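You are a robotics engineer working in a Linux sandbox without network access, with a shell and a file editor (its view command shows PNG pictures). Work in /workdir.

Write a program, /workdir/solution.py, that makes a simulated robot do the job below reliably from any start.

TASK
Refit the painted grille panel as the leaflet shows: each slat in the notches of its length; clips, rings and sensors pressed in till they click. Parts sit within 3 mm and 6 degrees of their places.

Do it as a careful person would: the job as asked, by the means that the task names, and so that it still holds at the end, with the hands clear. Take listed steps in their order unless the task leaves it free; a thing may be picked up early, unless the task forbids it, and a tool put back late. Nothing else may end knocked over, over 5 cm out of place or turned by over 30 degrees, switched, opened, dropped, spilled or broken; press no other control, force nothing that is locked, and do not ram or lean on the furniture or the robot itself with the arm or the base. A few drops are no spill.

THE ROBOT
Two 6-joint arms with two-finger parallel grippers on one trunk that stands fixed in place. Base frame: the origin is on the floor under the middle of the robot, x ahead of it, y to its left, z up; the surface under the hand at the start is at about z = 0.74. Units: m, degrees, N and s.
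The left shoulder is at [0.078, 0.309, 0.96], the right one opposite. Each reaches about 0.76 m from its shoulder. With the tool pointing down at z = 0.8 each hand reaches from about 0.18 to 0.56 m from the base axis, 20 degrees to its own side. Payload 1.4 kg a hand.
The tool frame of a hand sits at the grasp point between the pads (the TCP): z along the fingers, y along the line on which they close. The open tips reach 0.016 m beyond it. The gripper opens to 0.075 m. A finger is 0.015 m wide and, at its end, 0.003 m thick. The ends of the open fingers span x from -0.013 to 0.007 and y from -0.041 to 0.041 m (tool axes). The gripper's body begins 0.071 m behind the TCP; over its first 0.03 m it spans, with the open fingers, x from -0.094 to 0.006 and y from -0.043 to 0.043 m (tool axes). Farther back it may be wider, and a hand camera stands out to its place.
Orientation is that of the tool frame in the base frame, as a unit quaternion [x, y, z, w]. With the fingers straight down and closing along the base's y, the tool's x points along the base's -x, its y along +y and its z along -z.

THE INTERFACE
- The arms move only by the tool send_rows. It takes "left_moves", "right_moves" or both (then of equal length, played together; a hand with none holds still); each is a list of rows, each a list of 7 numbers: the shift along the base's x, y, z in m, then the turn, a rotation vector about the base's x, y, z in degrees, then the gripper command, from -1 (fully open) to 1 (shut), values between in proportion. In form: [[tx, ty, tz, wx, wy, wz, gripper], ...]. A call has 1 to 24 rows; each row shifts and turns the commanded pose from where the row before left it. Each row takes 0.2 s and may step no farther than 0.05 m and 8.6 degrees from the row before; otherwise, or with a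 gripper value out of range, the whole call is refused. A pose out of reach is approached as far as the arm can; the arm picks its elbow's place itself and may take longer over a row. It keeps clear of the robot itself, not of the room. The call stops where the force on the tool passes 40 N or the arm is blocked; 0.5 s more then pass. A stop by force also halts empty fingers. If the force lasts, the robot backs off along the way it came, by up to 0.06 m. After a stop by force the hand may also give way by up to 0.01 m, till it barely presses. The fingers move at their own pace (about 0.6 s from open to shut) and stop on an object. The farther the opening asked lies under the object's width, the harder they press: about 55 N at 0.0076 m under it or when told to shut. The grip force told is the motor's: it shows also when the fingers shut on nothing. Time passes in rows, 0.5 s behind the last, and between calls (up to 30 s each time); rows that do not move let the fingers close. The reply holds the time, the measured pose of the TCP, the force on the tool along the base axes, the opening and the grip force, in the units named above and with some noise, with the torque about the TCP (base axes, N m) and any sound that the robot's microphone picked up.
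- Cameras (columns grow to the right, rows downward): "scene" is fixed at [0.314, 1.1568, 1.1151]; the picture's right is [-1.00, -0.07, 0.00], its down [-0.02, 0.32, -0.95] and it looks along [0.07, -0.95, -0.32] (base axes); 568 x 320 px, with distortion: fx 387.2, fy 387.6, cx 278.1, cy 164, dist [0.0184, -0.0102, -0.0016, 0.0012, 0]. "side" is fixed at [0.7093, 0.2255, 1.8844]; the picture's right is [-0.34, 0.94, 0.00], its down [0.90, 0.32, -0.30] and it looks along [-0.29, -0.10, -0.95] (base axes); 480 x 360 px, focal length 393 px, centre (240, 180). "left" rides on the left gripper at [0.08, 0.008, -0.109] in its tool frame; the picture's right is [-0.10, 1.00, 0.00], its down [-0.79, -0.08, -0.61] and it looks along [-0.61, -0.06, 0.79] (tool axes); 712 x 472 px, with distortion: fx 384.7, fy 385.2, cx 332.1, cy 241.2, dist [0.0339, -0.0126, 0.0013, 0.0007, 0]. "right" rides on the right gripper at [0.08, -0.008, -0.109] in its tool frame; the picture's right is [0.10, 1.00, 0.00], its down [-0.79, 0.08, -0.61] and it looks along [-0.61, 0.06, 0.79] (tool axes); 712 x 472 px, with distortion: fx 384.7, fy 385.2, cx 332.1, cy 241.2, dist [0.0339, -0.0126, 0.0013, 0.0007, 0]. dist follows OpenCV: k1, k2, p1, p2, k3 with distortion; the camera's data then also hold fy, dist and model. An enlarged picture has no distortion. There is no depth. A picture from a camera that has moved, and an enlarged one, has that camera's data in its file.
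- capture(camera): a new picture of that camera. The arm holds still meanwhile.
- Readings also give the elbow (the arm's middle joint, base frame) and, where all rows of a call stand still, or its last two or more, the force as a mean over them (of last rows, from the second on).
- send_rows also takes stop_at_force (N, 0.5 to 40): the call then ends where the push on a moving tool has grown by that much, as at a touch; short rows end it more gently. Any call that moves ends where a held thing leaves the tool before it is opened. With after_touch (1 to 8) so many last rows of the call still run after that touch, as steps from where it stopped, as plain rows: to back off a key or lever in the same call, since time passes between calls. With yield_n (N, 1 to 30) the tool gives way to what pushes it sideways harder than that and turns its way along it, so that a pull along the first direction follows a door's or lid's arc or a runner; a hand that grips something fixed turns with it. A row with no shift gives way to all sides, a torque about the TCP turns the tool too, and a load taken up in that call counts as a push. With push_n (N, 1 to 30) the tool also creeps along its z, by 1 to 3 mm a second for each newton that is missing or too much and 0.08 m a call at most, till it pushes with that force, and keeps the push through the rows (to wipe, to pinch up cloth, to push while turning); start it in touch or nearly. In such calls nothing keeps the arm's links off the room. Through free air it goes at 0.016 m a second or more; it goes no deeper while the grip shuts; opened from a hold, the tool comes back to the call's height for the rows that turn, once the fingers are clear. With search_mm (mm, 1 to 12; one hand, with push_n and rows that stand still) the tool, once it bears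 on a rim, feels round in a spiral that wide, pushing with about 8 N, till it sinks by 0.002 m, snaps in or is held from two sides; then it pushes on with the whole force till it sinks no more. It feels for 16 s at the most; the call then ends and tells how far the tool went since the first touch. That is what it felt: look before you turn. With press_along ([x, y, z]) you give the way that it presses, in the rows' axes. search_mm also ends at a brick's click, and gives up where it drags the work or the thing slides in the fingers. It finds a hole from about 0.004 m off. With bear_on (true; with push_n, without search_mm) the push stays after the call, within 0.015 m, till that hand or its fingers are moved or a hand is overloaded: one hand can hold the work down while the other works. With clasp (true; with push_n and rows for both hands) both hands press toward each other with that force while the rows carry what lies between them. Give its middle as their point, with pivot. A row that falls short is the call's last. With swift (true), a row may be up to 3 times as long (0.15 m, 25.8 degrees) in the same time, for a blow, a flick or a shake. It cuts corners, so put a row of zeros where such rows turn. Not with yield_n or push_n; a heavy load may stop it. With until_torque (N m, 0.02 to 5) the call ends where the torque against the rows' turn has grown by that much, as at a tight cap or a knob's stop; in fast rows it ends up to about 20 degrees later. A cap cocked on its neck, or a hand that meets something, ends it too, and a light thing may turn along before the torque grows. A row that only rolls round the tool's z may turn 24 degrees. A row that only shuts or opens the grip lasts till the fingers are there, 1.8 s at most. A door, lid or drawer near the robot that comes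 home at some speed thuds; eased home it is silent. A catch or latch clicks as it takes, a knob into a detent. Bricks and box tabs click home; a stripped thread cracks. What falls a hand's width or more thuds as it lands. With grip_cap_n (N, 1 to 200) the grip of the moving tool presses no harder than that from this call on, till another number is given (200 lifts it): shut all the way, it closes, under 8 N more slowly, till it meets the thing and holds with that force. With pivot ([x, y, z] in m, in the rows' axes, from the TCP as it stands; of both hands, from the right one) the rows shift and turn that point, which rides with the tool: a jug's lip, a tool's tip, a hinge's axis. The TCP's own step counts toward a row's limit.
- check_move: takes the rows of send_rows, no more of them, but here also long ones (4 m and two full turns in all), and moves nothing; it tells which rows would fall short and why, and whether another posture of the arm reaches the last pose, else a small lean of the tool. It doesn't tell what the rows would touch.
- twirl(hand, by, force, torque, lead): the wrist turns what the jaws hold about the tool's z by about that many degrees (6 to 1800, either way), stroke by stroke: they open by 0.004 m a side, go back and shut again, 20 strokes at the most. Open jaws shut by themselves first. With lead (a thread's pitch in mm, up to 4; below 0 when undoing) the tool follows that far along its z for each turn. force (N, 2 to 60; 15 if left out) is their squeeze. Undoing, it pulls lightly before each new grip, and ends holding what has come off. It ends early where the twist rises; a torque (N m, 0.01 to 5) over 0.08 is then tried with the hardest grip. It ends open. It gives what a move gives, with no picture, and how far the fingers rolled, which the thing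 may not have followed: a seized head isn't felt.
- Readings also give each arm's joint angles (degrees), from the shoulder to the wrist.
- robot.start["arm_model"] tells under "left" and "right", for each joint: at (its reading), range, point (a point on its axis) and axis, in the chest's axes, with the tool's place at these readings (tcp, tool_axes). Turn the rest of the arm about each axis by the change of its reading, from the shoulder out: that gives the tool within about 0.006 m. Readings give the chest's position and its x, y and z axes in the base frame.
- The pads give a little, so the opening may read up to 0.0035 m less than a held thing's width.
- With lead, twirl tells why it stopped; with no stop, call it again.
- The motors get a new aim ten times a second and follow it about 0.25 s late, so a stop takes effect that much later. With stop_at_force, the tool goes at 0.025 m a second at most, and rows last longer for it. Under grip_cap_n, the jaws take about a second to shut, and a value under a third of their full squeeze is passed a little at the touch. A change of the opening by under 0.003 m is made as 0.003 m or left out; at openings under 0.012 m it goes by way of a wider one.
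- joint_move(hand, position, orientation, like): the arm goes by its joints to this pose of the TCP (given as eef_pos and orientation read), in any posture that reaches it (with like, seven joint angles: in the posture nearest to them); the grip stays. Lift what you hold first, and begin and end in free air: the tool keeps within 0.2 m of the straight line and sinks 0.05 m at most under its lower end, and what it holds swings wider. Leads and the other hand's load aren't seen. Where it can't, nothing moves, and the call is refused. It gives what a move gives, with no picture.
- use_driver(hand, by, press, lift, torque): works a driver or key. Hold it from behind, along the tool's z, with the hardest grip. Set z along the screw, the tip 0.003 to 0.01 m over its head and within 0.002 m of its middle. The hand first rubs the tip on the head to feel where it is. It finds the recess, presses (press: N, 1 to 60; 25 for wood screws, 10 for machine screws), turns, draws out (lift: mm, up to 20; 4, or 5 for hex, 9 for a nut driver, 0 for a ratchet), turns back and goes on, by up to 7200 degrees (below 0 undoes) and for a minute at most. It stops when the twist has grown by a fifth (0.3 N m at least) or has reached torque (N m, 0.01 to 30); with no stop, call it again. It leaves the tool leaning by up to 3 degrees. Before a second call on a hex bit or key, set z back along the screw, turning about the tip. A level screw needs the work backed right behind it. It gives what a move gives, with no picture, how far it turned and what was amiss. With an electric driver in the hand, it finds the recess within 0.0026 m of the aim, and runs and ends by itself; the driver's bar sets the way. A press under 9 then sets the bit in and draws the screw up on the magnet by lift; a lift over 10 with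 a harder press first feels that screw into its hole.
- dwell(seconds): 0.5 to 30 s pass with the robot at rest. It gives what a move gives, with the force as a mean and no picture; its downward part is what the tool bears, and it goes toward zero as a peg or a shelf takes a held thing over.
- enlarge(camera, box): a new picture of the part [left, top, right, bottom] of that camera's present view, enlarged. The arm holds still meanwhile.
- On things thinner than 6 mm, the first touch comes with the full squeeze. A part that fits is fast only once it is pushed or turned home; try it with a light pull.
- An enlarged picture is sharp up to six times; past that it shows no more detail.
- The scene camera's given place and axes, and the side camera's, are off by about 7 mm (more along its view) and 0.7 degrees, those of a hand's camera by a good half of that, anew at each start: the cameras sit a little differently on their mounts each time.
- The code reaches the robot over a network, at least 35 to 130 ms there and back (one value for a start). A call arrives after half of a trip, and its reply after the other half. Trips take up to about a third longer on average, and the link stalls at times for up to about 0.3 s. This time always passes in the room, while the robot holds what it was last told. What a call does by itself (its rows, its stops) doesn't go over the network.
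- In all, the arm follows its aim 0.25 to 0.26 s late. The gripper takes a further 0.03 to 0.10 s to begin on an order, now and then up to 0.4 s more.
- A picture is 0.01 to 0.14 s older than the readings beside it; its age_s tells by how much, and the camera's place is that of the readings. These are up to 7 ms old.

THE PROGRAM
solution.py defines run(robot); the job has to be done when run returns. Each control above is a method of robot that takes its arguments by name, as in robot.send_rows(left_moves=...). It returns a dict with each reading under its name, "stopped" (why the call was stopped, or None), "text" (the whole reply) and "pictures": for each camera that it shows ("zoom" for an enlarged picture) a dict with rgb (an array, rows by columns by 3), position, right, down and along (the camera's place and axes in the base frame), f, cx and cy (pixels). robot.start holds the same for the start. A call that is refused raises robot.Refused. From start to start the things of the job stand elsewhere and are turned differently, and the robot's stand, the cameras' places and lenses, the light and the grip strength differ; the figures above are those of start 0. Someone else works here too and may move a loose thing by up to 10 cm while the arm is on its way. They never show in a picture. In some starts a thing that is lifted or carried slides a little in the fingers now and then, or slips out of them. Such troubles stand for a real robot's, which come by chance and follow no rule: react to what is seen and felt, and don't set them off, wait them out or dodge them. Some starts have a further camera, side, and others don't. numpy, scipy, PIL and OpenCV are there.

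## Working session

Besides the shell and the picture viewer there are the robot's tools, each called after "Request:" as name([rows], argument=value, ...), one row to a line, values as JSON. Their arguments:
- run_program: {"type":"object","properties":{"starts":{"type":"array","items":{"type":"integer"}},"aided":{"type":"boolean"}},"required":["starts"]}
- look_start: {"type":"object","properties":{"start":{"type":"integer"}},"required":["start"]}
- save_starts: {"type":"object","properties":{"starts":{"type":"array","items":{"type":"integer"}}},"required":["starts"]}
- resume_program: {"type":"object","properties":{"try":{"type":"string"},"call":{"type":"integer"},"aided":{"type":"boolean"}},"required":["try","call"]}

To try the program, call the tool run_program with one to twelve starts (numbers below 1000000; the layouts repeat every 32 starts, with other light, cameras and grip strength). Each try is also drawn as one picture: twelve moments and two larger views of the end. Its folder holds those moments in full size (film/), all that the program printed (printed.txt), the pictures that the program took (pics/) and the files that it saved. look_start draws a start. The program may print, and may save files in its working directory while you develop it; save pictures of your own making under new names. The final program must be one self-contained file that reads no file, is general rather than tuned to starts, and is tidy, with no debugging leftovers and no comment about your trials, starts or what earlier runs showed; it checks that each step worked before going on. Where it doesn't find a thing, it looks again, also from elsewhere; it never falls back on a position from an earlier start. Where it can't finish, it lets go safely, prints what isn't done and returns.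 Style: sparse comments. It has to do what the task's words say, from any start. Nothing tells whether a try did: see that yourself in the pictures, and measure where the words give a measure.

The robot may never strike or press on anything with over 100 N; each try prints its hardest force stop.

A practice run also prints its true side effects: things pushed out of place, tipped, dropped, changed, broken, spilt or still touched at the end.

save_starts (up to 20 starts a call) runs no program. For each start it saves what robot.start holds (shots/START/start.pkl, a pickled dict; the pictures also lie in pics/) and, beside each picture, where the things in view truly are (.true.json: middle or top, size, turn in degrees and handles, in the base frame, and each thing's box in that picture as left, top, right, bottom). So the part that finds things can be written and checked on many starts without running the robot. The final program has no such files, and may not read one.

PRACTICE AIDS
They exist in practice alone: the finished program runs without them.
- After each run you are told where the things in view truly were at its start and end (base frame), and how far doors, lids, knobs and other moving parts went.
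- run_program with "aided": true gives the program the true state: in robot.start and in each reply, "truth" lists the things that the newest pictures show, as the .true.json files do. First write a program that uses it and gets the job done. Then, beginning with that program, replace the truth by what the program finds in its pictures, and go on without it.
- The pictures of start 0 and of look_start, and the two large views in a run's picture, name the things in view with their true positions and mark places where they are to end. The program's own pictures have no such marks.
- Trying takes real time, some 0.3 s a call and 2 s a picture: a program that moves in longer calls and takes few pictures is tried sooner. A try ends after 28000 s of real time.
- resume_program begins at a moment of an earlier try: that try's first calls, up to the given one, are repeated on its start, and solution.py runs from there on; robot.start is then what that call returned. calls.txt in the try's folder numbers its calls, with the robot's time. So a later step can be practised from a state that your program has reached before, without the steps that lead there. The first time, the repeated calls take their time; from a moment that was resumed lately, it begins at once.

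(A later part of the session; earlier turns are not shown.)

```bash
cd /workdir && ls && wc -l src/*.py harness.py build.py exp/*.py && cat build.py && cat src/a_geom.py src/b_shapes.py
```

```text
__pycache__
ba0.py
ba1.py
build.py
calls.py
core.py
crop.py
devlib.py
dv.py
exp
fing.py
harness.py
kin0.py
kin1.py
leaf.py
meas.py
mont.py
off.py
pics
runs
sh.py
shots
showlog.py
solution.py
src
start0
t1.py
t10.py
t2.py
t3.py
t4.py
t5.py
t6.py
t7.py
t8.py
t9.py
tab.py
tmp
vis0.py
  100 src/a_geom.py
  333 src/b_shapes.py
  273 src/c_vision.py
  228 src/d_search.py
  221 src/e_arm.py
   94 src/f_plan.py
  213 src/g_bench.py
   87 src/h_grasp.py
   99 src/i_job.py
   99 harness.py
   11 build.py
   53 exp/first.py
   12 exp/survey.py
 1823 total
"""build.py [exp.py | final]: core.py for offline use; solution.py = core + harness + experiment, or the final program."""
import glob,sys,re
src=''.join(open(f).read() for f in sorted(glob.glob('/workdir/src/[a-z]_*.py')))
dev=src+open('/workdir/harness.py').read()
open('/workdir/core.py','w').write(dev)
if 'final' in sys.argv:
    out=''.join(l for l in src.splitlines(True) if not re.match(r'\s*(note|keep)\(',l) and not l.rstrip().endswith('# dev'))
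    compile(out,'solution.py','exec')
    open('/workdir/solution.py','w').write(out)
elif len(sys.argv)>1:
    open('/workdir/solution.py','w').write(dev+'\n\n'+open(sys.argv[1]).read())
"""Refits the grille panel: slats, side trims, clips, fog lights, rings and sensors, in the leaflet's order."""
import functools
import itertools

import cv2
import numpy as np
from scipy.spatial import ConvexHull
from scipy.spatial.transform import Rotation

cv2.setNumThreads(1)
MM = 1e-3
DEG = np.pi / 180
UP = np.array([0.0, 0.0, 1.0])


# ---------------------------------------------------------------- poses

def unit(v):
    v = np.asarray(v, float)
    return v / np.maximum(np.linalg.norm(v, axis=-1, keepdims=True), 1e-12)


def norm(v):
    return float(np.linalg.norm(v))


def rot(vector):
    return cv2.Rodrigues(np.array(vector, float))[0]


def rotvec(R):
    return Rotation.from_matrix(R).as_rotvec()


def pose(R=None, p=(0, 0, 0)):
    T = np.eye(4)
    if R is not None:
        T[:3, :3] = R
    T[:3, 3] = p
    return T


def shift(x=0.0, y=0.0, z=0.0):
    offset = np.stack(np.broadcast_arrays(x, y, z), -1)
    T = np.zeros(offset.shape[:-1] + (4, 4)) + np.eye(4)
    T[..., :3, 3] = offset
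    return T


def frame(axes, origin):
    u, _, vt = np.linalg.svd(np.array(axes, float).T)
    return pose(u @ vt, origin)


def turn(axis, angle):
    """Turns about x, y or z (0, 1, 2), for one angle or many."""
    T = np.zeros(np.shape(angle) + (4, 4)) + np.eye(4)
    i, j = (axis + 1) % 3, (axis + 2) % 3
    T[..., i, i] = T[..., j, j] = np.cos(angle)
    T[..., j, i], T[..., i, j] = np.sin(angle), -np.sin(angle)
    return T


def spin(angle):
    return turn(2, angle)


def inv(T):
    return np.linalg.inv(T)


def apply(T, points):
    origin = T[..., None, :3, 3] if np.ndim(points) > 1 else T[..., :3, 3]
    return np.asarray(points, float) @ T[..., :3, :3].swapaxes(-1, -2) + origin


def nudge(T, step):
    """T shifted by step[:3] and turned about its own origin by step[3:], both in the outer axes."""
    return pose(rot(step[3:]) @ T[:3, :3], T[:3, 3] + step[:3])


def gap(A, B):
    """The step that nudges A onto B."""
    return np.concatenate([B[..., :3, 3] - A[..., :3, 3], rotvec(B[..., :3, :3] @ A[..., :3, :3].swapaxes(-1, -2))], -1)


def heading(v):
    return float(np.arctan2(v[1], v[0]))


def wrap(angle, period=2 * np.pi):
    return (angle + period / 2) % period - period / 2


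def angle_between(a, b):
    return float(np.arccos(np.clip(unit(a) @ unit(b), -1, 1)))


def turn_onto(a, b):
    return rot(unit(np.cross(a, b)) * angle_between(a, b))


# ---------------------------------------------------------------- shapes (given in mm)

PLAIN, DARK, WHITE, CHROME = range(4)
FACES = 20


def facets(corners):
    planes = ConvexHull(corners).equations
    planes = planes[np.unique(planes.round(5) + 0.0, axis=0, return_index=True)[1]]
    return planes[np.arange(FACES) % len(planes)]


class Shape:
    """Convex solids with a tone each, and points along the edges that a camera may see."""

    def __init__(self):
        self.edges, self.corners, self.tones = [], [], []

    def solid(self, corners, tone=PLAIN):
        self.corners.append(np.array(corners, float) * MM)
        self.tones.append(tone)

    def prism(self, outline, low, high, tone=PLAIN):
        self.solid([(x, y, z) for x, y in outline for z in (low, high)], tone)

    def line(self, a, b, step, out=(0, 0, 0), bulge=0.0, margin=1.0):
        """With a bulge, this is the axis of a rounded edge, of which only the outline shows."""
        a, b = np.array(a, float), np.array(b, float)
        length = norm(b - a)
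        count = max(int(round((length - 2 * margin) / step)), 1)
        for s in margin + (np.arange(count) + 0.5) * (length - 2 * margin) / count:
            self.edges.append(np.r_[(a + (b - a) * s / length) * MM, unit(b - a), out, bulge * MM])

    def circle(self, r, z, count, at=(0, 0), span=(0, 2 * np.pi)):
        for a in span[0] + (np.arange(count) + 0.5) * (span[1] - span[0]) / count:
            c, s = np.cos(a), np.sin(a)
            self.edges.append(np.r_[np.array([at[0] + r * c, at[1] + r * s, z]) * MM, -s, c, 0, 0, 0, 0, 0])

    def drum(self, r0, z0, r1, z1, tone, at=(0, 0)):
        a = np.arange(16) * np.pi / 8
        self.solid([(at[0] + r * np.cos(b), at[1] + r * np.sin(b), z) for r, z in ((r0, z0), (r1, z1)) for b in a], tone)

    def flanks(self, r, z0, z1, step, at=(0, 0)):
        for side in (1, -1):
            self.line((*at, z0), (*at, z1), step, bulge=side * r, margin=0.5)

    def bar(self, x, y, z, tone, step, rounding=0.0, skip=()):
        self.solid(list(itertools.product(x, y, z)), tone)
        inner = np.array([x, y, z], float) + [rounding, -rounding]
        for axis in range(3):
            u, v = [k for k in range(3) if k != axis]
            for i, j in itertools.product((0, 1), (0, 1)):
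                out = np.zeros(3)
                out[[u, v]] = 2 * i - 1, 2 * j - 1
                if any(out @ face > 0 for face in skip):
                    continue
                a = np.zeros(3)
                a[[u, v]] = inner[u, i], inner[v, j]
                b = a.copy()
                a[axis], b[axis] = inner[axis]
                self.line(a, b, step if norm(b - a) > 30 else 2.5, out, rounding, margin=0.5)

    def done(self):
        self.edges = np.array(self.edges).reshape(-1, 10)
        self.tones = np.array(self.tones)
        self.planes = np.array([facets(c) for c in self.corners])
        self.middles = np.array([c.mean(0) for c in self.corners])
        self.radii = np.array([np.linalg.norm(c - c.mean(0), axis=1).max() for c in self.corners])
        self.hull = np.vstack(self.corners)
        self.hull = self.hull[ConvexHull(self.hull).vertices]
        self.middle = (self.hull.min(0) + self.hull.max(0)) / 2
        self.radius = np.linalg.norm(self.hull - self.middle, axis=1).max()
        self.points = np.vstack([self.hull, self.edges[self.edges[:, 9] < 2.5 * MM, :3][::3]])
        return self


# The world's frame is the panel's: origin in the middle of its top face, x away from the robot, y to the left.
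TABLE = -28 * MM
NOTCH_X = (-39, -13, 13, 39)
NOTCH_DEPTH = 10.5
BOSSES = [(x, side * (110 + x / 4)) for side in (1, -1) for x in (-57, 57)]
BOSS_HEIGHT = 6
FOG_HOLES = [(22, 181), (22, -181)]
SENSOR_HOLES = [(-44, 166), (-44, -166)]


def panel_shape():
    s = Shape()
    for side in (1, -1):
        def at(x, y, z=0):
            return x, side * (y + x / 4), z

        for z, step in ((0, 9), (-22, 20)):
            s.line((75, 0, z), (75, side * 203, z), step)
            s.line((-75, 0, z), (-75, side * 181, z), step)
            s.line((58, side * 220, z), (-14, side * 220, z), step * 0.6)
            s.line((-28, side * 215.64, z), (-65, side * 195.45, z), step * 0.6)
        for x in (53, -53):
            s.line((x, 0, 0), at(x, 98), 8)
        walls = [-53] + [x + d for x in NOTCH_X for d in (-5.8, 5.8)] + [53]
        for a, b in zip(walls[::2], walls[1::2]):
            s.line(at(a, 98), at(b, 98), 3.5, margin=1.5)
            s.prism([at(x, y)[:2] for x in (a, b) for y in (98, 113)], -22, 0)
        for x in NOTCH_X:
            end = side * (110.8 + x / 4)
            s.line((x - 5.8, end, 0), (x + 5.8, end, 0), 3, margin=1.5)
            for wall in (x - 5.8, x + 5.8):
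                s.line(at(wall, 98), (wall, end, 0), 3, margin=1.5)
        s.prism([at(-75, 112)[:2], at(75, 112)[:2], (75, side * 220), (-20, side * 220), (-75, side * 190)], -22, 0)
        s.prism([(side * x, y * (113 + side * x / 4)) for x in (53, 75) for y in (1, -1)], -22, 0)
    s.prism([(x, y * (98 + x / 4)) for x in (53, -53) for y in (1, -1)], -22, -19.5, DARK)
    s.prism([(x, y) for x in (91, -91) for y in (236, -236)], -28, -22)
    for x, y in ((80, 60), (80, -60), (-80, 60), (-80, -60), (0, 225), (0, -225)):
        dx, dy = (5, 12) if x else (12, 5)
        s.prism([(x + i * dx, y + j * dy) for i in (1, -1) for j in (1, -1)], -22, -12)
    for xy in BOSSES:
        s.drum(5.8, 0, 5.8, BOSS_HEIGHT, DARK, xy)
        s.circle(5.8, 0, 10, xy)
        s.circle(5.6, BOSS_HEIGHT - 0.2, 10, xy)
    for xy in FOG_HOLES:
        s.circle(21.3, 0, 32, xy)
    for xy in SENSOR_HOLES:
        s.circle(8, 0, 16, xy)
    return s.done()


def slat_shape(half):
    s = Shape()
    cap = half - 16
    s.bar((-half, half), (-5, 5), (0, 10), DARK, 12, 0.8)
    s.bar((-cap, cap), (-5, 5), (10, 18), DARK, 12, 0.8, skip=[-UP])
    s.bar((-cap, cap), (-4.9, 4.9), (18, 22), CHROME, 12, 1.0, skip=[-UP])
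    return s.done()


def trim_shape():
    s = Shape()
    s.prism([(x * a, y * b) for x in (1, -1) for y in (1, -1) for a, b in ((71, 7.4), (67.4, 11))], 0, 6, CHROME)
    for side in (1, -1):
        for z in (0, 6):
            s.line((-65, side * 11, z), (65, side * 11, z), 6)
            s.line((side * 71, -5, z), (side * 71, 5, z), 3)
            s.circle(6.6, z, 16, (side * 58.75, 0))
    for k, (x, y) in enumerate(((1, 1), (-1, 1), (-1, -1), (1, -1))):
        s.circle(6, 6, 2, (x * 65, y * 5), (k * np.pi / 2, (k + 1) * np.pi / 2))
    s.bar((-40, 40), (-8.75, 8.75), (6, 16), CHROME, 8, 2.0, skip=[-UP])
    return s.done()


def turned_shape(profile, tones, rims, flanks):
    """A body of revolution from (radius, height) pairs."""
    s = Shape()
    for (low, high), tone in zip(profile, tones):
        s.drum(*low, *high, tone)
    for r, z in rims:
        s.circle(r, z, int(np.clip(3 * r, 8, 36)))
    for r, low, high in flanks:
        s.flanks(r, low, high, 1.4 if r < 12 else 2.5)
    return s.done()


def clip_shape():
    return turned_shape([((1.8, 0), (3, 3)), ((3, 3), (3, 14)), ((9.5, 14), (9.5, 23.6)), ((9.5, 23.6), (7.7, 25))], [DARK] * 4,
                        [(1.8, 0), (3, 3), (9.5, 14), (9.5, 23.6), (7.7, 25)], [(3, 3, 14), (9.5, 14, 23.6)])


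def fog_shape():
    return turned_shape([((19, 0), (20.4, 1.6)), ((20.4, 1.6), (20.4, 16)), ((24, 16), (24, 24.6)), ((24, 24.6), (22.4, 26.1)),
                         ((18.5, 26.1), (13, 31)), ((13, 31), (4, 34))], [DARK] * 4 + [CHROME] * 2,
                        [(19, 0), (20.4, 1.6), (24, 16), (24, 24.6), (22.4, 26.1), (18.5, 26.1)], [(20.4, 1.6, 16), (24, 16, 24.6)])


def sensor_shape():
    return turned_shape([((7, 0), (7.5, 1)), ((7.5, 1), (7.5, 16)), ((11, 16), (11, 25)), ((11, 25), (9.7, 26))], [DARK] * 2 + [WHITE] * 2,
                        [(7, 0), (7.5, 1), (11, 16), (11, 25)], [(7.5, 1, 16), (11, 16, 25)])


def ring_shape():
    s = Shape()
    for k in range(12):
        for section in (((25.7, 0), (29, 0), (29, 10), (25.7, 10)), ((20.5, 10), (29, 10), (29, 11), (27.3, 14), (20.5, 14))):
            s.solid([(r * np.cos(a), r * np.sin(a), z) for r, z in section for a in (k * np.pi / 6, (k + 1) * np.pi / 6)], CHROME)
    for r, z in ((29, 0), (29, 10.6), (27.3, 14), (19.8, 14), (19.8, 10), (24.8, 0)):
        s.circle(r, z, 36)
    s.flanks(29, 0, 10.6, 2.5)
    return s.done()


def box_shape(x, y, z):
    s = Shape()
    s.solid(list(itertools.product(x, y, z)))
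    return s.done()


def leaflet_shape():
    s = Shape()
    lean = np.array([np.sin(35 * DEG), 0, np.cos(35 * DEG)])
    corners = [up * lean + (0, y, 2) for up, y in ((0, -212), (0, 212), (298, 212), (298, -212))]
    s.solid(corners + [(x, y, 0) for x in (0, 171) for y in (-215, 215)])
    for k in range(4):
        s.line(corners[k - 1], corners[k], 14)
    return s.done()


def stand_shape():
    """The beam that carries the arms, and their upper links, in the base frame."""
    s = Shape()
    s.prism([(x, y) for x in (-120, 163) for y in (-435, 435)], 800, 863, DARK)
    for y in (-300, 300):
        s.drum(45, 863, 45, 1100, DARK, (60, y))
    return s.done()


# A finger in its tool frame, from the tip up: z, x of its back edge, thickness. Its front edge is at x = 6.3.
FINGER = ((16, -7.3, 2.9), (-11.9, -30, 7.7), (-34.7, -52, 17.2), (-48, -76, 28), (-52, -94, 30), (-71, -94, 30))


def hand_shape(width):
    s = Shape()
    for side in (1, -1):
        def at(x, y, z):
            return x, side * (y + width / MM / 2), z

        for pair in zip(FINGER, FINGER[1:]):
            s.solid([at(x, y, min(z, 15.3)) for z, back, thick in pair for x in (6.3, back) for y in (0, thick)], DARK)
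        s.line(at(6.3, 2.86, 15.3), at(6.3, 7.65, -11.9), 2.5, margin=3)
        s.line(at(6.3, 7.65, -11.9), at(6.3, 14.3, -27.9), 2.5, margin=2)
        for y in (1.0, 1.45, 1.9):
            s.line(at(6.3, y - 0.2, 15.3), at(6.3, y + 0.2, 15.3), 1, margin=0)
        s.line(at(4.5, 0, 15.3), at(-7.3, 0, 15.3), 2.2, margin=1.5)
        s.line(at(-7.3, 0, 15.3), at(-35.6, 0.92, -19.7), 3, margin=4)
    s.prism([(x, y) for x in (-94, 9) for y in (-47, 47)], -88, -59, DARK)
    return s.done()


def hand_points(width, eye):
    """Points all over the hand, its wrist and its camera; the last column is 1 for those that keep a wider berth."""
    levels, backs, thicks = np.array(FINGER)[::-1].T
    points = []
    for z in (16, 12, 8, 3, -3, -11, -22, -34, -43, -52):
        back, thick = np.interp(z, levels, backs), np.interp(z, levels, thicks)
        for x in np.linspace(back, 6.3, int((6.3 - back) / (6 if z > 0 else 14)) + 2):
            points += [(x, side * (y + width / MM / 2), z, z < -20) for side in (1, -1) for y in (0, thick)]
    points += [(x, y, -59, 1) for x in np.linspace(-94, 9, 7) for y in np.linspace(-47, 47, 7)]
    points += [(x, y, -88, 1) for x in (-94, -44, 9) for y in (-47, 0, 47)]
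    points += [(36 * np.cos(a) - 44, 36 * np.sin(a), z, 1) for a in np.arange(8) * np.pi / 4 for z in (-115, -150, -190)]
    x, y, z = eye / MM + (7.5, 0, -9.5)
    points += [(x + a, y + b, z + c, 1) for a, c in ((16, -2), (2, 16), (-16, 2), (-2, -16)) for b in (12, 0, -12)]
    points += [(a, y, z + 4, 1) for a in (10, 25, 40, 55)]
    return np.array(points, float) * (MM, MM, MM, 1)


class Scene:
    """Placed shapes, for rays and distances."""

    def __init__(self, placed):
        planes = []
        for shape, T in placed:
            normals = shape.planes[..., :3] @ T[:3, :3].T
            planes.append(np.dstack([normals, shape.planes[..., 3] - normals @ T[:3, 3]]))
        self.planes = np.concatenate(planes)
        self.middles = np.vstack([apply(T, shape.middles) for shape, T in placed])
        self.radii = np.concatenate([shape.radii for shape, _ in placed])
        self.tones = np.concatenate([shape.tones for shape, _ in placed])
        self.owners = np.concatenate([np.full(len(shape.radii), k) for k, (shape, _) in enumerate(placed)])

    def cast(self, eye, rays, grow=0.0):
        """Depth, tone and owner of what each unit ray meets first. A solid round the eye doesn't count."""
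        grow = np.broadcast_to(grow, self.radii.shape)
        offset = self.middles - eye
        along = rays @ offset.T
        ray, solid = np.nonzero((offset ** 2).sum(1) - along ** 2 < (self.radii + 2 * np.abs(grow)) ** 2)
        room = grow[:, None] - self.planes[..., :3] @ eye - self.planes[..., 3]
        slope = np.einsum("pfk,pk->pf", self.planes[solid, :, :3], rays[ray])
        t = room[solid] / np.where(np.abs(slope) < 1e-12, 1e-12, slope)
        enter = np.where(slope < 0, t, -1).max(1)
        hit = (enter < np.where(slope >= 0, t, 9).min(1)) & (enter > 0.03)
        depths = np.full(along.shape, np.inf)
        depths[ray[hit], solid[hit]] = enter[hit]
        first = depths.argmin(1)
        depth = depths.min(1)
        met = np.isfinite(depth)
        return depth, np.where(met, self.tones[first], PLAIN), np.where(met, self.owners[first], -1)


class Kind:
    """A kind of part. It is taken across width, with the pads above floor, at one of slides along its x.
    It meets the rim of its seat at entry over the seated height. All in mm."""

    def __init__(self, name, shape, seats, rests, width, floor, entry, slides=(0,), clicks=False):
        self.name, self.shape, self.seats, self.clicks = name, shape, seats, clicks
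        self.width, self.floor, self.entry, self.slides = width * MM, floor * MM, entry * MM, np.array(slides) * MM
        self.round = len(slides) == 1
        self.rests = []
        for T in rests:
            middle = apply(T, shape.middle)
            self.rests.append(shift(-middle[0], -middle[1], -apply(T, shape.hull)[:, 2].min()) @ T)


def seat(x, y, z, angle=0.0):
    return shift(x * MM, y * MM, z * MM) @ spin(angle)


PANEL, LEAFLET, STAND = panel_shape(), leaflet_shape(), stand_shape()
UPRIGHT, LYING, UPSIDE_DOWN = np.eye(4), turn(1, np.pi / 2), turn(0, np.pi)
SLATS = [Kind(name + " slat", slat_shape(110 + x / 4), [seat(x, 0, -NOTCH_DEPTH, np.pi / 2)], [UPRIGHT],
              width=10, floor=7, entry=NOTCH_DEPTH, slides=np.array([48, 60, 72]) + x / 4)
         for name, x in zip(("shortest", "short", "long", "longest"), NOTCH_X)]
TRIM = Kind("side trim", trim_shape(), [seat(0, 110 * side, 0, side * np.arctan(0.25)) for side in (1, -1)], [UPRIGHT],
            width=17.5, floor=8.5, entry=BOSS_HEIGHT, slides=(27, 14, 0))
CLIP = Kind("push clip", clip_shape(), [seat(x, y, BOSS_HEIGHT - 14) for x, y in BOSSES], [LYING], width=19, floor=15, entry=14, clicks=True)
FOG = Kind("fog light", fog_shape(), [seat(x, y, -16) for x, y in FOG_HOLES], [UPRIGHT], width=48, floor=17.5, entry=16)
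RING = Kind("fog light ring", ring_shape(), [seat(x, y, 0) for x, y in FOG_HOLES], [UPRIGHT], width=58, floor=2.5, entry=10, clicks=True)
SENSOR = Kind("parking sensor", sensor_shape(), [seat(x, y, -16) for x, y in SENSOR_HOLES], [UPRIGHT], width=22, floor=17.5, entry=16, clicks=True)
FAMILIES = [SLATS, [TRIM], [CLIP], [FOG], [RING], [SENSOR]]
KINDS = [kind for family in FAMILIES for kind in family]


class Part:
    def __init__(self, kind, T, score=1.0):
        self.kind, self.T, self.score = kind, T, score
        self.sight = 0.0
        self.seat = None

    @property
    def shape(self):
        return self.kind.shape

    @property
    def middle(self):
        return apply(self.T, self.shape.middle)
```

```bash
cd /workdir && cat src/c_vision.py src/d_search.py
```

```text
# ---------------------------------------------------------------- pictures and model fitting

LINEAR = ((np.arange(256) / 255) ** 2.2).astype(np.float32)


def camera_pose(picture):
    return frame([picture["right"], picture["down"], picture["along"]], picture["position"])


@functools.lru_cache(4)
def linear_light(view):
    return cv2.GaussianBlur(LINEAR[view.rgb], (0, 0), 0.7)


@functools.lru_cache(2)
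def edge_maps(view, spread):
    """How well each pixel lies on an edge: 16 maps by the way it brightens, then 8 by direction alone."""
    tone = cv2.GaussianBlur(view.rgb.astype(np.float32), (0, 0), 0.9)
    gx, gy = cv2.Sobel(tone, -1, 1, 0, scale=1 / 8), cv2.Sobel(tone, -1, 0, 1, scale=1 / 8)
    red = gx[..., 0] ** 2 + gy[..., 0] ** 2 > gx[..., 2] ** 2 + gy[..., 2] ** 2
    gx, gy = np.where(red, gx[..., 0], gx[..., 2]), np.where(red, gy[..., 0], gy[..., 2])
    size, angle = cv2.cartToPolar(gx, gy)
    size = np.maximum(size - 0.9 * cv2.blur(size, (7, 7)), 0) ** 2
    strength = (255 * size / (size + 1.5)).astype(np.uint8)
    way = (angle * (64 / np.pi) + 0.5).astype(np.uint8) & 127
    table = np.zeros(256, np.uint8)
    kernel = cv2.getStructuringElement(cv2.MORPH_ELLIPSE, (2 * spread + 1,) * 2)
    maps = []
    for k in range(16):
        table[:128] = 255 * np.clip((32 - np.abs(wrap(np.arange(128) * 360 / 128 - 22.5 * k, 360))) / 16, 0, 1)
        agree = cv2.multiply(cv2.LUT(way, table), strength, scale=1 / 255)
        maps.append(cv2.blur(cv2.dilate(agree, kernel), (3, 3)))
    return np.array(maps + [np.maximum(maps[k], maps[k + 8]) for k in range(8)])


def map_index(normals, signs):
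    way = np.round(np.arctan2(normals[..., 1], normals[..., 0]) * 8 / np.pi).astype(int)
    return np.where(signs == 0, 16 + way % 8, (way + 8 * (signs < 0)) % 16)


class View:
    """A picture, where it was taken from (T), and the shapes that ride with the camera."""

    def __init__(self, picture, T, riders=(), grey=150.0):
        self.rgb = np.ascontiguousarray(picture["rgb"], np.uint8)
        self.T = T
        self.riders = list(riders)
        self.f = np.array([picture["f"], picture.get("fy", picture["f"])], float)
        self.centre = np.array([picture["cx"], picture["cy"]], float) - 0.5
        self.dist = np.array(picture.get("dist", np.zeros(5)), float)
        self.size = np.array(self.rgb.shape[1::-1])
        self.open = None
        self.grey = grey
        self.located, self.source = False, None

    @property
    def eye(self):
        return self.T[:3, 3]

    def project(self, points):
        local = (points - self.eye) @ self.T[:3, :3]
        depth = np.maximum(local[..., 2], 1e-3)
        x, y = local[..., 0] / depth, local[..., 1] / depth
        k1, k2, p1, p2, k3 = self.dist[:5]
        r = np.minimum(x * x + y * y, 2.0)
        gain = 1 + r * (k1 + r * (k2 + r * k3))
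        return np.stack([x * gain + 2 * p1 * x * y + p2 * np.minimum(r + 2 * x * x, 6),
                         y * gain + p1 * np.minimum(r + 2 * y * y, 6) + 2 * p2 * x * y], -1) * self.f + self.centre

    def inside(self, uv, margin=4):
        return ((uv >= margin) & (uv <= self.size - 1 - margin)).all(-1)

    def hand(self):
        return [(shape, self.T @ T) for shape, T in self.riders]

    def sample(self, image, uv, *layer):
        uv = np.clip(uv + 0.5, 0, self.size - 1).astype(np.int32)
        return image[(*layer, uv[..., 1], uv[..., 0])]

    def sees(self, uv):
        """Whether these pixels are in the picture and not hidden by the hand."""
        if self.open is None:
            self.open = np.ones(self.rgb.shape[:2], np.uint8)
            for shape, T in self.hand():
                for corners in shape.corners:
                    cv2.fillConvexPoly(self.open, cv2.convexHull(self.project(apply(T, corners)).astype(np.int32)), 0)
            self.open = cv2.erode(self.open, np.ones((9, 9), np.uint8))
        return self.inside(uv) & (self.sample(self.open, uv) > 0)

    def table_grey(self):
        """How bright the bare table is in this view, or None if little of it shows."""
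        uv = self.project(np.c_[grid(span(0.22, 0.015), span(0.5, 0.015)), np.full(31 * 67, TABLE)])
        rgb = self.sample(self.rgb, uv[self.sees(uv)]).astype(float).reshape(-1, 3)
        level = rgb.max(1)[(np.ptp(rgb, axis=1) < 0.25 * rgb.max(1)) & (rgb.max(1) > 70)]
        return float(np.median(level)) if len(level) > 100 else None

    def darkness(self, rgb):
        return np.clip((0.66 - rgb.max(-1) / self.grey) / 0.22, 0, 1)

    def whiteness(self, rgb):
        return np.clip((rgb.mean(-1) / self.grey - 0.95) / 0.2, 0, 1)

    def edges_across(self, uv, normals, signs, reach):
        """Offsets and strengths of the three clearest edges along each normal."""
        steps = np.arange(-reach - 1, reach + 1.01, 0.5)
        line = uv[:, None] + steps[None, :, None] * normals[:, None]
        profile = 0
        for aside in (-1.2, 0, 1.2):
            at = (line + aside * normals[:, None, ::-1] * (1, -1)).astype(np.float32)
            profile = profile + cv2.remap(linear_light(self), at[..., 0], at[..., 1], cv2.INTER_CUBIC, borderMode=cv2.BORDER_REPLICATE) / 3
        slope = profile[:, 2:] - profile[:, :-2]
        size = np.where(slope.sum(2) * signs[:, None] < 0, 0, np.sqrt((slope ** 2).sum(2)))
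        a, b, c = size[:, :-2], size[:, 1:-1], size[:, 2:]
        offset = steps[2:-2] + 0.25 * (a - c) / np.minimum(a - 2 * b + c, -1e-9)
        strength = np.sqrt(((116 * slope[:, 1:-1] / (np.maximum(profile[:, 2:-2], 0) + 0.004) ** 0.55) ** 2).mean(2))
        strength = np.where((b > a) & (b >= c) & (strength > 1.5), strength, 0)
        best = np.argsort(-strength, 1)[:, :3]
        return np.clip(np.take_along_axis(offset, best, 1), -99, 99), np.take_along_axis(strength, best, 1)


def outline(view, shape, T, others=(), margin=1.2 * MM):
    """The edge points of a shape that the view should show: points, tangents, and which side is the brighter."""
    points, tangents = apply(T, shape.edges[:, :3]), shape.edges[:, 3:6] @ T[:3, :3].T
    out, bulge = shape.edges[:, 6:9] @ T[:3, :3].T, shape.edges[:, 9]
    to_eye = view.eye - points
    square = to_eye - tangents * (to_eye * tangents).sum(1)[:, None]
    across = unit(np.cross(tangents, square))
    facing = (across * out).sum(1)
    k = np.minimum(np.abs(bulge) / np.maximum(np.linalg.norm(square, axis=1), 1e-6), 1)
    points = points + across * (bulge * np.where(facing < 0, -1, 1) * np.sqrt(1 - k * k))[:, None] + unit(square) * (np.abs(bulge) * k)[:, None]
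    keep = view.inside(view.project(points)) & (np.linalg.norm(square, axis=1) > 0.2 * np.linalg.norm(to_eye, axis=1)) & (k < 0.9)
    keep &= (bulge == 0) | ~out.any(1) | (np.abs(facing) > 0.98)
    points, tangents, across = points[keep], tangents[keep], across[keep]
    if not len(points):
        return points, tangents, np.zeros(0)
    scene = Scene([(shape, T)] + list(others) + view.hand())
    distance = np.linalg.norm(points - view.eye, axis=1)
    depth = scene.cast(view.eye, unit(points - view.eye), np.where(scene.owners == 0, -0.3 * MM, margin))[0]
    seen = depth > distance - 3 * margin
    aside = across * np.maximum(0.8 * MM, 1.3 * distance / view.f[0])[:, None]
    dark = (scene.cast(view.eye, unit(np.vstack([points + aside, points - aside]) - view.eye))[1] == DARK).reshape(2, -1)
    seen &= ~dark.all(0)
    return points[seen], tangents[seen], (dark[1].astype(float) - dark[0])[seen]


def image_edges(view, points, tangents):
    uv = view.project(points)
    along = unit(view.project(points + 1e-4 * tangents) - uv)
    return uv, along[:, ::-1] * (-1, 1)


def sensitivity(view, points, normals, pivot):
    """Pixels along each normal for a step of the shape about pivot."""
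    local = (points - view.eye) @ view.T[:3, :3]
    g = np.c_[normals, -(normals * local[:, :2]).sum(1) / local[:, 2]] * view.f[0] / local[:, 2:] @ view.T[:3, :3].T
    return np.c_[g, np.cross(points - pivot, g)]


def moved(T, step, pivot):
    return nudge(shift(*pivot), step) @ shift(*-pivot) @ T


class Fit:
    """A fitted pose, the share of its edges that were found, and its covariance about the pivot."""

    def __init__(self, T, score=0.0, count=0, cov=None):
        self.T, self.score, self.count = T, score, count
        self.cov = np.eye(6) if cov is None else cov


def grid(*axes):
    return np.stack(np.meshgrid(*axes, indexing="ij"), -1).reshape(-1, len(axes))


def span(reach, step):
    return np.arange(-round(reach / step), round(reach / step) + 1) * step


def edge_scores(view, shape, T, poses, others=(), spread=2):
    """For many poses near T, how well the shape's edges lie on those of the picture."""
    points, tangents, signs = outline(view, shape, T, others)
    if len(points) < 8:
        return np.zeros(len(poses))
    some = np.unique(np.linspace(0, len(points) - 1, 80).astype(int))
    index = map_index(image_edges(view, points[some], tangents[some])[1], signs[some])
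    points, maps = apply(inv(T), points[some]), edge_maps(view, spread)
    return np.concatenate([view.sample(maps, view.project(apply(batch, points)), index).mean(1) for batch in batches(poses)]) / 255


def batches(items, size=2000):
    return [items[k:k + size] for k in range(0, len(items), size)]


def nudged(T, steps, pivot):
    """T for each of many steps about pivot."""
    moves = shift(*(steps[:, :3] + pivot).T)
    moves[:, :3, :3] = Rotation.from_rotvec(steps[:, 3:]).as_matrix()
    return moves @ shift(*-pivot) @ T


def refine(views, shape, T, sigma, pivot=None, others=(), rounds=((5, 2.0), (3, 1.0), (3, 0.6)), anchor=None):
    """Pulls the shape's edges onto the pictures'. sigma (6 values or a covariance) holds it near anchor."""
    anchor = T if anchor is None else anchor
    pivot = apply(anchor, shape.middle) if pivot is None else pivot
    held = np.linalg.inv(np.diag(np.square(sigma)) if np.ndim(sigma) == 1 else sigma)
    local = apply(inv(anchor), pivot)
    for reach, width in rounds:
        centre = apply(T, local)
        rows = []
        for view in views:
            points, tangents, signs = outline(view, shape, T, others)
            if len(points):
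                zoom = np.sqrt(max(view.f[0] / 400, 1))
                uv, normals = image_edges(view, points, tangents)
                offsets, strengths = view.edges_across(uv, normals, signs, int(np.ceil(reach * zoom)))
                rows.append((sensitivity(view, points, normals, centre) / zoom, offsets / zoom, strengths))
        if sum(len(row[0]) for row in rows) < 8:
            return Fit(T)
        J, offsets, strengths = (np.vstack(column) for column in zip(*rows))
        merit = strengths ** 2 / (strengths ** 2 + 9) * (strengths / (strengths.max(1, keepdims=True) + 1e-6)) ** 0.3
        away = gap(anchor @ shift(*local), T @ shift(*local))
        step, each = np.zeros(6), np.arange(len(J))
        for _ in range(7):
            match = merit / (1 + ((offsets - (J @ step)[:, None]) / (1.5 * width)) ** 2) ** 2
            pick = match.argmax(1)
            weight = match[each, pick] / width ** 2
            known = J.T @ (J * weight[:, None]) + held
            step = np.linalg.solve(known, J.T @ (weight * offsets[each, pick]) - held @ away)
        T = moved(T, step, centre)
    close = np.abs(offsets - (J @ step)[:, None]) < 1.0
    return Fit(T, float((close * merit).max(1).mean()), len(J), np.linalg.inv(known))


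SCATTER = np.random.default_rng(0).normal(size=(4000, 6))


def pin_down(view, shape, T, cov, pivot, others=(), enough=0.85, anchor=None, guesses=None):
    """Like refine, but from further guesses as long as the fit is poor."""
    anchor = T if anchor is None else anchor
    rounds = ((8, 4), (5, 2), (3, 1), (3, 0.6))
    best = refine([view], shape, T, cov, pivot, others, rounds, anchor)
    if best.score < enough and best.count:
        poses = nudged(T, SCATTER @ np.linalg.cholesky(cov if guesses is None else guesses).T, pivot)
        for k in np.argsort(-edge_scores(view, shape, T, poses, others, 3))[:5]:
            fit = refine([view], shape, poses[k], cov, pivot, others, rounds, anchor)
            best = fit if fit.score > best.score and fit.count > 0.6 * best.count else best
            if best.score >= enough:
                break
    return best


def likeness(view, shape, T, others=()):
    """How well the picture is dark, white or neither where the shape says so, and the share of it that is in sight."""
    low, high = shape.hull.min(0) - 4 * MM, shape.hull.max(0) + 4 * MM
    points = apply(T, low + (high - low) * np.random.default_rng(0).random((500, 3)))
    uv, rays = view.project(points), unit(points - view.eye)
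    scene = Scene([(shape, T)] + list(others) + view.hand())
    blur = max(0.6 * MM, 1.2 * norm(T[:3, 3] - view.eye) / view.f[0])
    _, tone, owner = scene.cast(view.eye, rays, np.where(scene.owners == 0, -blur, blur))
    _, outer_tone, outer_owner = scene.cast(view.eye, rays, blur)
    whole = Scene([(shape, T)]).cast(view.eye, rays, -blur)[2] == 0
    shown = view.inside(uv, 1)
    rgb = view.sample(view.rgb, uv).astype(float)
    dark, sure = view.darkness(rgb), shown & (owner == 0) & (tone == outer_tone)
    grey = np.ptp(rgb, axis=1) < 0.3 * rgb.max(1) + 12
    result = 1.0
    for where, match, enough in ((sure & (tone == DARK), dark * grey, 0.8), (sure & (tone == WHITE), view.whiteness(rgb), 0.6),
                                 (sure & (tone == CHROME), (1 - dark) * grey, 0.6), (shown & (outer_owner < 0), 1 - dark, 0.7)):
        if where.sum() > 5:
            result *= min(match[where].mean() / enough, 1)
    return result, (shown & (owner == 0)).sum() / max(whole.sum(), 1)


# ---------------------------------------------------------------- finding things

def blueness(rgb):
    rgb = rgb.astype(np.float32)
    return np.clip(((rgb[..., 2] - rgb[..., 0]) / (rgb.mean(-1) + 20) - 0.1) / 0.25, 0, 1)


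class Overhead:
    """A view redrawn as from straight above, on level planes. Columns run along x, rows along y."""

    def __init__(self, view, low, high, step):
        self.view, self.low, self.step = view, np.array(low), step
        self.x, self.y = np.meshgrid(*(np.arange(a, b, step, dtype=np.float32) for a, b in zip(low, high)))

    def layer(self, z):
        uv = self.view.project(np.dstack([self.x, self.y, np.full_like(self.x, z)])).astype(np.float32)
        return cv2.remap(self.view.rgb, uv, None, cv2.INTER_LINEAR, borderMode=cv2.BORDER_REPLICATE), self.view.sees(uv)


def sharpness(view, cameras, points, margin=20):
    """How well a camera like that of view would show level things at points from each pose, from 0 to 0.75."""
    local = apply(inv(cameras), points)
    uv = view.project(apply(view.T, local))
    rays = points - cameras[:, None, :3, 3]
    detail = view.f[0] * MM * -rays[..., 2] / (rays ** 2).sum(-1)
    seen = view.inside(uv, margin) & view.sees(uv) & (local[..., 2] > 0.05)
    return (np.minimum(detail ** 2, 0.75) * seen).astype(np.float32)


def sight_panel(view, turns):
    """Where the panel is by its paint alone, and the share of the paint that shows there."""
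    top = Overhead(view, (-0.45, -0.6), (0.45, 0.6), 4 * MM)
    rgb, seen = top.layer(0)
    paint = (blueness(rgb) - 0.4) * seen
    u, v = np.meshgrid(span(236, 4), span(236, 4))
    found = []
    for a in turns:
        x, y = u * np.cos(a) + v * np.sin(a), np.abs(v * np.cos(a) - u * np.sin(a))
        face = (np.abs(x) < 75) & (y < np.minimum(220, 231 + 0.55 * x)) & ((np.abs(x) > 53) | (y > 98 + x / 4)) & (np.hypot(x - 22, y - 181) > 21)
        match = cv2.filter2D(paint.astype(np.float32), -1, face / (0.6 * face.sum()), borderType=cv2.BORDER_CONSTANT)
        k = match.argmax()
        found.append((match.flat[k], shift(top.x.flat[k], top.y.flat[k]) @ spin(a)))
    return max(found, key=lambda item: item[0])


def fit_fingers(views, width):
    """The camera's true pose in the tool frame, from views that are placed in that frame."""
    hand, view = hand_shape(width), views[0]
    offsets = grid(span(14 * MM, 0.7 * MM), span(14 * MM, 0.7 * MM), span(8 * MM, 4 * MM)) @ view.T[:3, :3].T
    poses = shift(*offsets.T)
    start = poses[edge_scores(view, hand, np.eye(4), poses).argmax()]
    fit = refine(views, hand, start, [5 * MM] * 3 + [0.25 * DEG] * 3, view.eye, rounds=((6, 3), (5, 2), (3, 1), (3, 0.6)), anchor=np.eye(4))
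    return inv(fit.T) @ view.T, fit.score


def find_leaflet(view):
    steps = grid(span(0.1, 4 * MM), span(0.2, 5 * MM), [0], [0], [0], span(8 * DEG, 2 * DEG))
    others, fits = [(PANEL, np.eye(4))], []
    for yaw in (-17 * DEG, 0, 17 * DEG):
        T = shift(0.2, 0, TABLE) @ spin(yaw)
        poses = nudged(T, steps, T[:3, 3])
        T = poses[edge_scores(view, LEAFLET, T, poses, others, 3).argmax()]
        fits.append(refine([view], LEAFLET, T, (0.02, 0.02, 0.001, 0.002, 0.03, 0.1), T[:3, 3], others, ((8, 4), (5, 2), (3, 1))))
    best = max(fits, key=lambda fit: fit.score * (fit.count > 25))
    return best.T if best.score > 0.5 and best.count > 25 else None


class Evidence:
    """What several views show on level planes over a patch of table or panel: edges by direction, and tones."""

    STEP, LEVELS, RIM = 2 * MM, np.array([6, 11, 15, 21, 26]) * MM, 66
    DARK, LIGHT, WHITE, WOOD = 8, 9, 10, 11

    def __init__(self, views, low, high, ground, fixtures):
        self.low, self.ground = np.array(low), ground
        self.cells = np.ceil((np.array(high) - low) / self.STEP / 4).astype(int) * 4
        sums = np.zeros((len(self.LEVELS), 13, *self.cells), np.uint16)
        coarse = self.low + self.STEP * (4 * grid(*(np.arange(n // 4) for n in self.cells)) + 1.5)
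        coarse = np.c_[coarse, np.full(len(coarse), ground + 14 * MM)]
        scene = Scene(fixtures)
        for view in views:
            weight = 30 * sharpness(view, view.T[None], coarse, 3)[0]
            lit = np.nonzero(weight > 2)[0]
            if len(lit):
                weight[lit] *= scene.cast(view.eye, unit(coarse[lit] - view.eye))[0] > np.linalg.norm(coarse[lit] - view.eye, axis=1)
                self.gather(view, (weight * (weight > 2)).astype(np.uint16).reshape(self.cells // 4).repeat(4, 0).repeat(4, 1), sums)
        self.maps = np.zeros((len(self.LEVELS), 12, *(self.cells + 2 * self.RIM)), np.uint8)
        for level, layer in enumerate(sums):
            self.maps[level, :, self.RIM:-self.RIM, self.RIM:-self.RIM] = layer[:12] * (255 / np.maximum(layer[12], 1)).astype(np.float32)

    def gather(self, view, weights, sums):
        i, j = np.nonzero(weights)
        points = np.c_[self.low + self.STEP * np.c_[i, j], np.full(len(i), self.ground + 14 * MM)]
        flow = [(view.project(points + step) - view.project(points)).astype(np.float32) for step in MM * np.eye(3)[:2]]
        index = [map_index((np.cos(a) * flow[0] + np.sin(a) * flow[1])[:, ::-1] * (-1, 1), np.zeros(1)) for a in np.arange(8) * np.pi / 8]
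        for level, height in enumerate(self.LEVELS):
            points[:, 2] = self.ground + height
            uv = view.project(points)
            u, v = np.clip(uv + 0.5, 0, view.size - 1).astype(np.int32).T
            rgb = view.rgb[v, u].astype(np.float32)
            dark, wood = view.darkness(rgb), (rgb[:, 0] > 1.6 * rgb[:, 2] + 8) & (rgb[:, 0] > 0.6 * view.grey)
            layers = [edge_maps(view, 2)[k, v, u] / np.float32(255) for k in index] + [dark, 1 - dark, view.whiteness(rgb), wood, 1]
            weight = 8 * weights[i, j] * view.sees(uv)
            for channel, layer in enumerate(layers):
                sums[level, channel][i, j] += (layer * weight).astype(np.uint16)

    def spots(self, kind, rest, count):
        """The poses at which a part that rests like this suits the evidence best."""
        x, y, z, direction, channel = template(kind, rest).T
        levels = np.abs(z[:, None] - self.LEVELS).argmin(1)
        best, best_yaw = np.zeros(self.cells, np.uint16), np.zeros(self.cells, np.float32)
        for yaw in yaws_of(kind, rest):
            channels = np.where(channel < 0, np.round((direction + yaw) * 8 / np.pi) % 8, channel).astype(int)
            i, j = np.round(apply(spin(yaw), np.c_[x, y, z])[:, :2] / self.STEP).astype(int).T + self.RIM
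            total = np.zeros(self.cells, np.uint16)
            for level, k, a, b in zip(levels, channels, i, j):
                total += self.maps[level, k, a:a + self.cells[0], b:b + self.cells[1]]
            best_yaw[total > best] = yaw
            best = np.maximum(best, total)
        found = []
        while len(found) < count and best.max() > 0.45 * 255 * len(x):
            cell = np.array(np.unravel_index(best.argmax(), best.shape))
            T = shift(*(self.low + self.STEP * cell), self.ground) @ spin(best_yaw[tuple(cell)]) @ kind.rests[rest]
            found.append((best.max() / 255 / len(x), T))
            taken = cv2.convexHull(np.round((apply(T, kind.shape.hull)[:, :2] - self.low) / self.STEP).astype(np.int32)[:, ::-1].copy())
            cv2.fillConvexPoly(best, taken, 0)
            cv2.polylines(best, [taken], True, 0, 5)
        return found

    def blocks(self):
        """Wooden things on the table, as boxes."""
        wood = cv2.morphologyEx((self.maps[2, self.WOOD] > 110).astype(np.uint8), cv2.MORPH_OPEN, np.ones((5, 5), np.uint8))
        found = []
        for contour in cv2.findContours(wood, cv2.RETR_EXTERNAL, cv2.CHAIN_APPROX_SIMPLE)[0]:
            if cv2.contourArea(contour) > 200:
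                s = Shape()
                s.prism((self.low + self.STEP * (cv2.boxPoints(cv2.minAreaRect(contour))[:, ::-1] - self.RIM)) / MM, -28, -8)
                found.append((s.done(), np.eye(4)))
        return found


def yaws_of(kind, rest):
    if kind.round:
        return [0.0] if abs(kind.rests[rest][2, 2]) > 0.99 else np.arange(16) * np.pi / 8
    return np.arange(0, 180 if abs(kind.rests[rest][2, 2]) > 0.99 else 360, 2 if kind in SLATS else 3) * DEG


@functools.lru_cache(None)
def template(kind, rest):
    """A resting part from above: x, y, height, and an edge's direction or else the channel of a tone."""
    T = kind.rests[rest]
    above = View({"rgb": np.zeros((400, 400, 3)), "f": 1400, "cx": 200, "cy": 200}, shift(0, 0, 1) @ turn(0, np.pi))
    points, tangents, _ = outline(above, kind.shape, T)
    level = (np.abs(tangents[:, 2]) < 0.5) & (points[:, 2] > 3 * MM)
    rows = [thinned(np.c_[points, np.arctan2(tangents[:, 1], tangents[:, 0]), np.full(len(points), -1)][level], 48)]
    size = np.abs(apply(T, kind.shape.hull)).max(0) + 7 * MM
    points = grid(span(size[0], 1.5 * MM), span(size[1], 1.5 * MM), [10 * MM])
    rays, scene = unit(points - above.eye), Scene([(kind.shape, T)])
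    depth, tone, _ = scene.cast(above.eye, rays, -1.5 * MM)
    beside = (scene.cast(above.eye, rays, 4 * MM)[2] < 0) & (scene.cast(above.eye, rays, 7 * MM)[2] == 0)
    points[:, 2] = np.where(np.isfinite(depth), 1 - depth, 10 * MM)
    for where, channel, count in ((tone == DARK, Evidence.DARK, 24), (tone == WHITE, Evidence.WHITE, 24), (beside, Evidence.LIGHT, 14)):
        rows.append(thinned(np.c_[points, np.zeros(len(points)), np.full(len(points), channel)][where], count))
    return np.vstack(rows)


def thinned(rows, count):
    return rows[np.random.default_rng(0).permutation(len(rows))[:count]]


def fit_resting(view, kind, T, others, reach=6 * MM, rise=1.5 * MM):
    """A part that rests about at T, fitted to a view and scored."""
    middle = apply(T, kind.shape.middle)
    axes = spin(0 if kind.round else heading(T[:3, 0]))[:3, :3]
    across = span(reach, max(1.2 * MM, reach / 12))
    offsets = grid([0] if kind in SLATS else across, across, [0]) @ axes.T
    lying = kind.round and abs(T[2, 2]) < 0.99
    fits = []
    for yaw in np.arange(8) * np.pi / 4 if lying else [0]:
        start = moved(T, np.r_[0, 0, 0, 0, 0, yaw], middle)
        turns = span(16 * DEG, 8 * DEG) if lying else [0] if kind.round else span(reach / 0.12, 0.7 * DEG)
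        poses = nudged(start, np.array([np.r_[offset, 0, 0, a] for offset in offsets for a in turns]), middle)
        scores = edge_scores(view, kind.shape, start, poses, others)
        if kind in SLATS:
            start = poses[scores.argmax()]
            along = span(8 * reach, MM)
            poses = start @ shift(along)
            scores = edge_scores(view, kind.shape, start, poses, others) - 0.5 * np.abs(along)
        fits.append((scores.max(), poses[scores.argmax()]))
    best = Part(kind, T, 0.0)
    for _, start in sorted(fits, key=lambda item: -item[0])[:3]:
        level = 4 * DEG if lying else 0.4 * DEG
        fit = refine([view], kind.shape, start, (4 * MM, 4 * MM, rise, level, level, 10 * DEG), None, others)
        like, sight = likeness(view, kind.shape, fit.T, others)
        if fit.score * like > best.score:
            best.T, best.score, best.sight = fit.T, fit.score * like, sight
            best.dev = (round(fit.score, 2), round(like, 2), fit.count)  # dev
    return best


def overlap(a, b):
    outlines = [cv2.convexHull(apply(part.T, part.shape.hull)[:, :2].astype(np.float32) * 1000) for part in (a, b)]
    return cv2.intersectConvexConvex(*outlines)[0] / min(map(cv2.contourArea, outlines))


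def find_parts(views, evidence, families, others):
    """All parts of these families that the views show, the surest first."""
    jobs = []
    for family in families:
        kind = family[len(family) // 2]
        for rest in range(len(kind.rests)):
            for rough, T in evidence.spots(kind, rest, 3 * len(family) * len(kind.seats) + 2):
                corners = apply(T, kind.shape.hull)
                merits = np.array([np.sqrt(sharpness(view, view.T[None], corners, 6)[0]).mean() for view in views])
                jobs += [(k, family, T, rough) for k in np.argsort(-merits)[:2] if merits[k] > 0.7 * merits.max() > 0]
    found = []
    for k, family, T, rough in sorted(jobs, key=lambda job: job[0]):
        part = max((fit_resting(views[k], kind, T, others) for kind in family), key=lambda part: part.score)
        part.rough, part.view = rough, k  # dev
        part.score *= min(part.sight + 0.15, 1)
        found.append(part)
    parts = []
    for part in sorted(found, key=lambda part: -part.score):
        if part.score > 0.2 and all(overlap(part, other) < 0.3 for other in parts):
            parts.append(part)
    return parts
```

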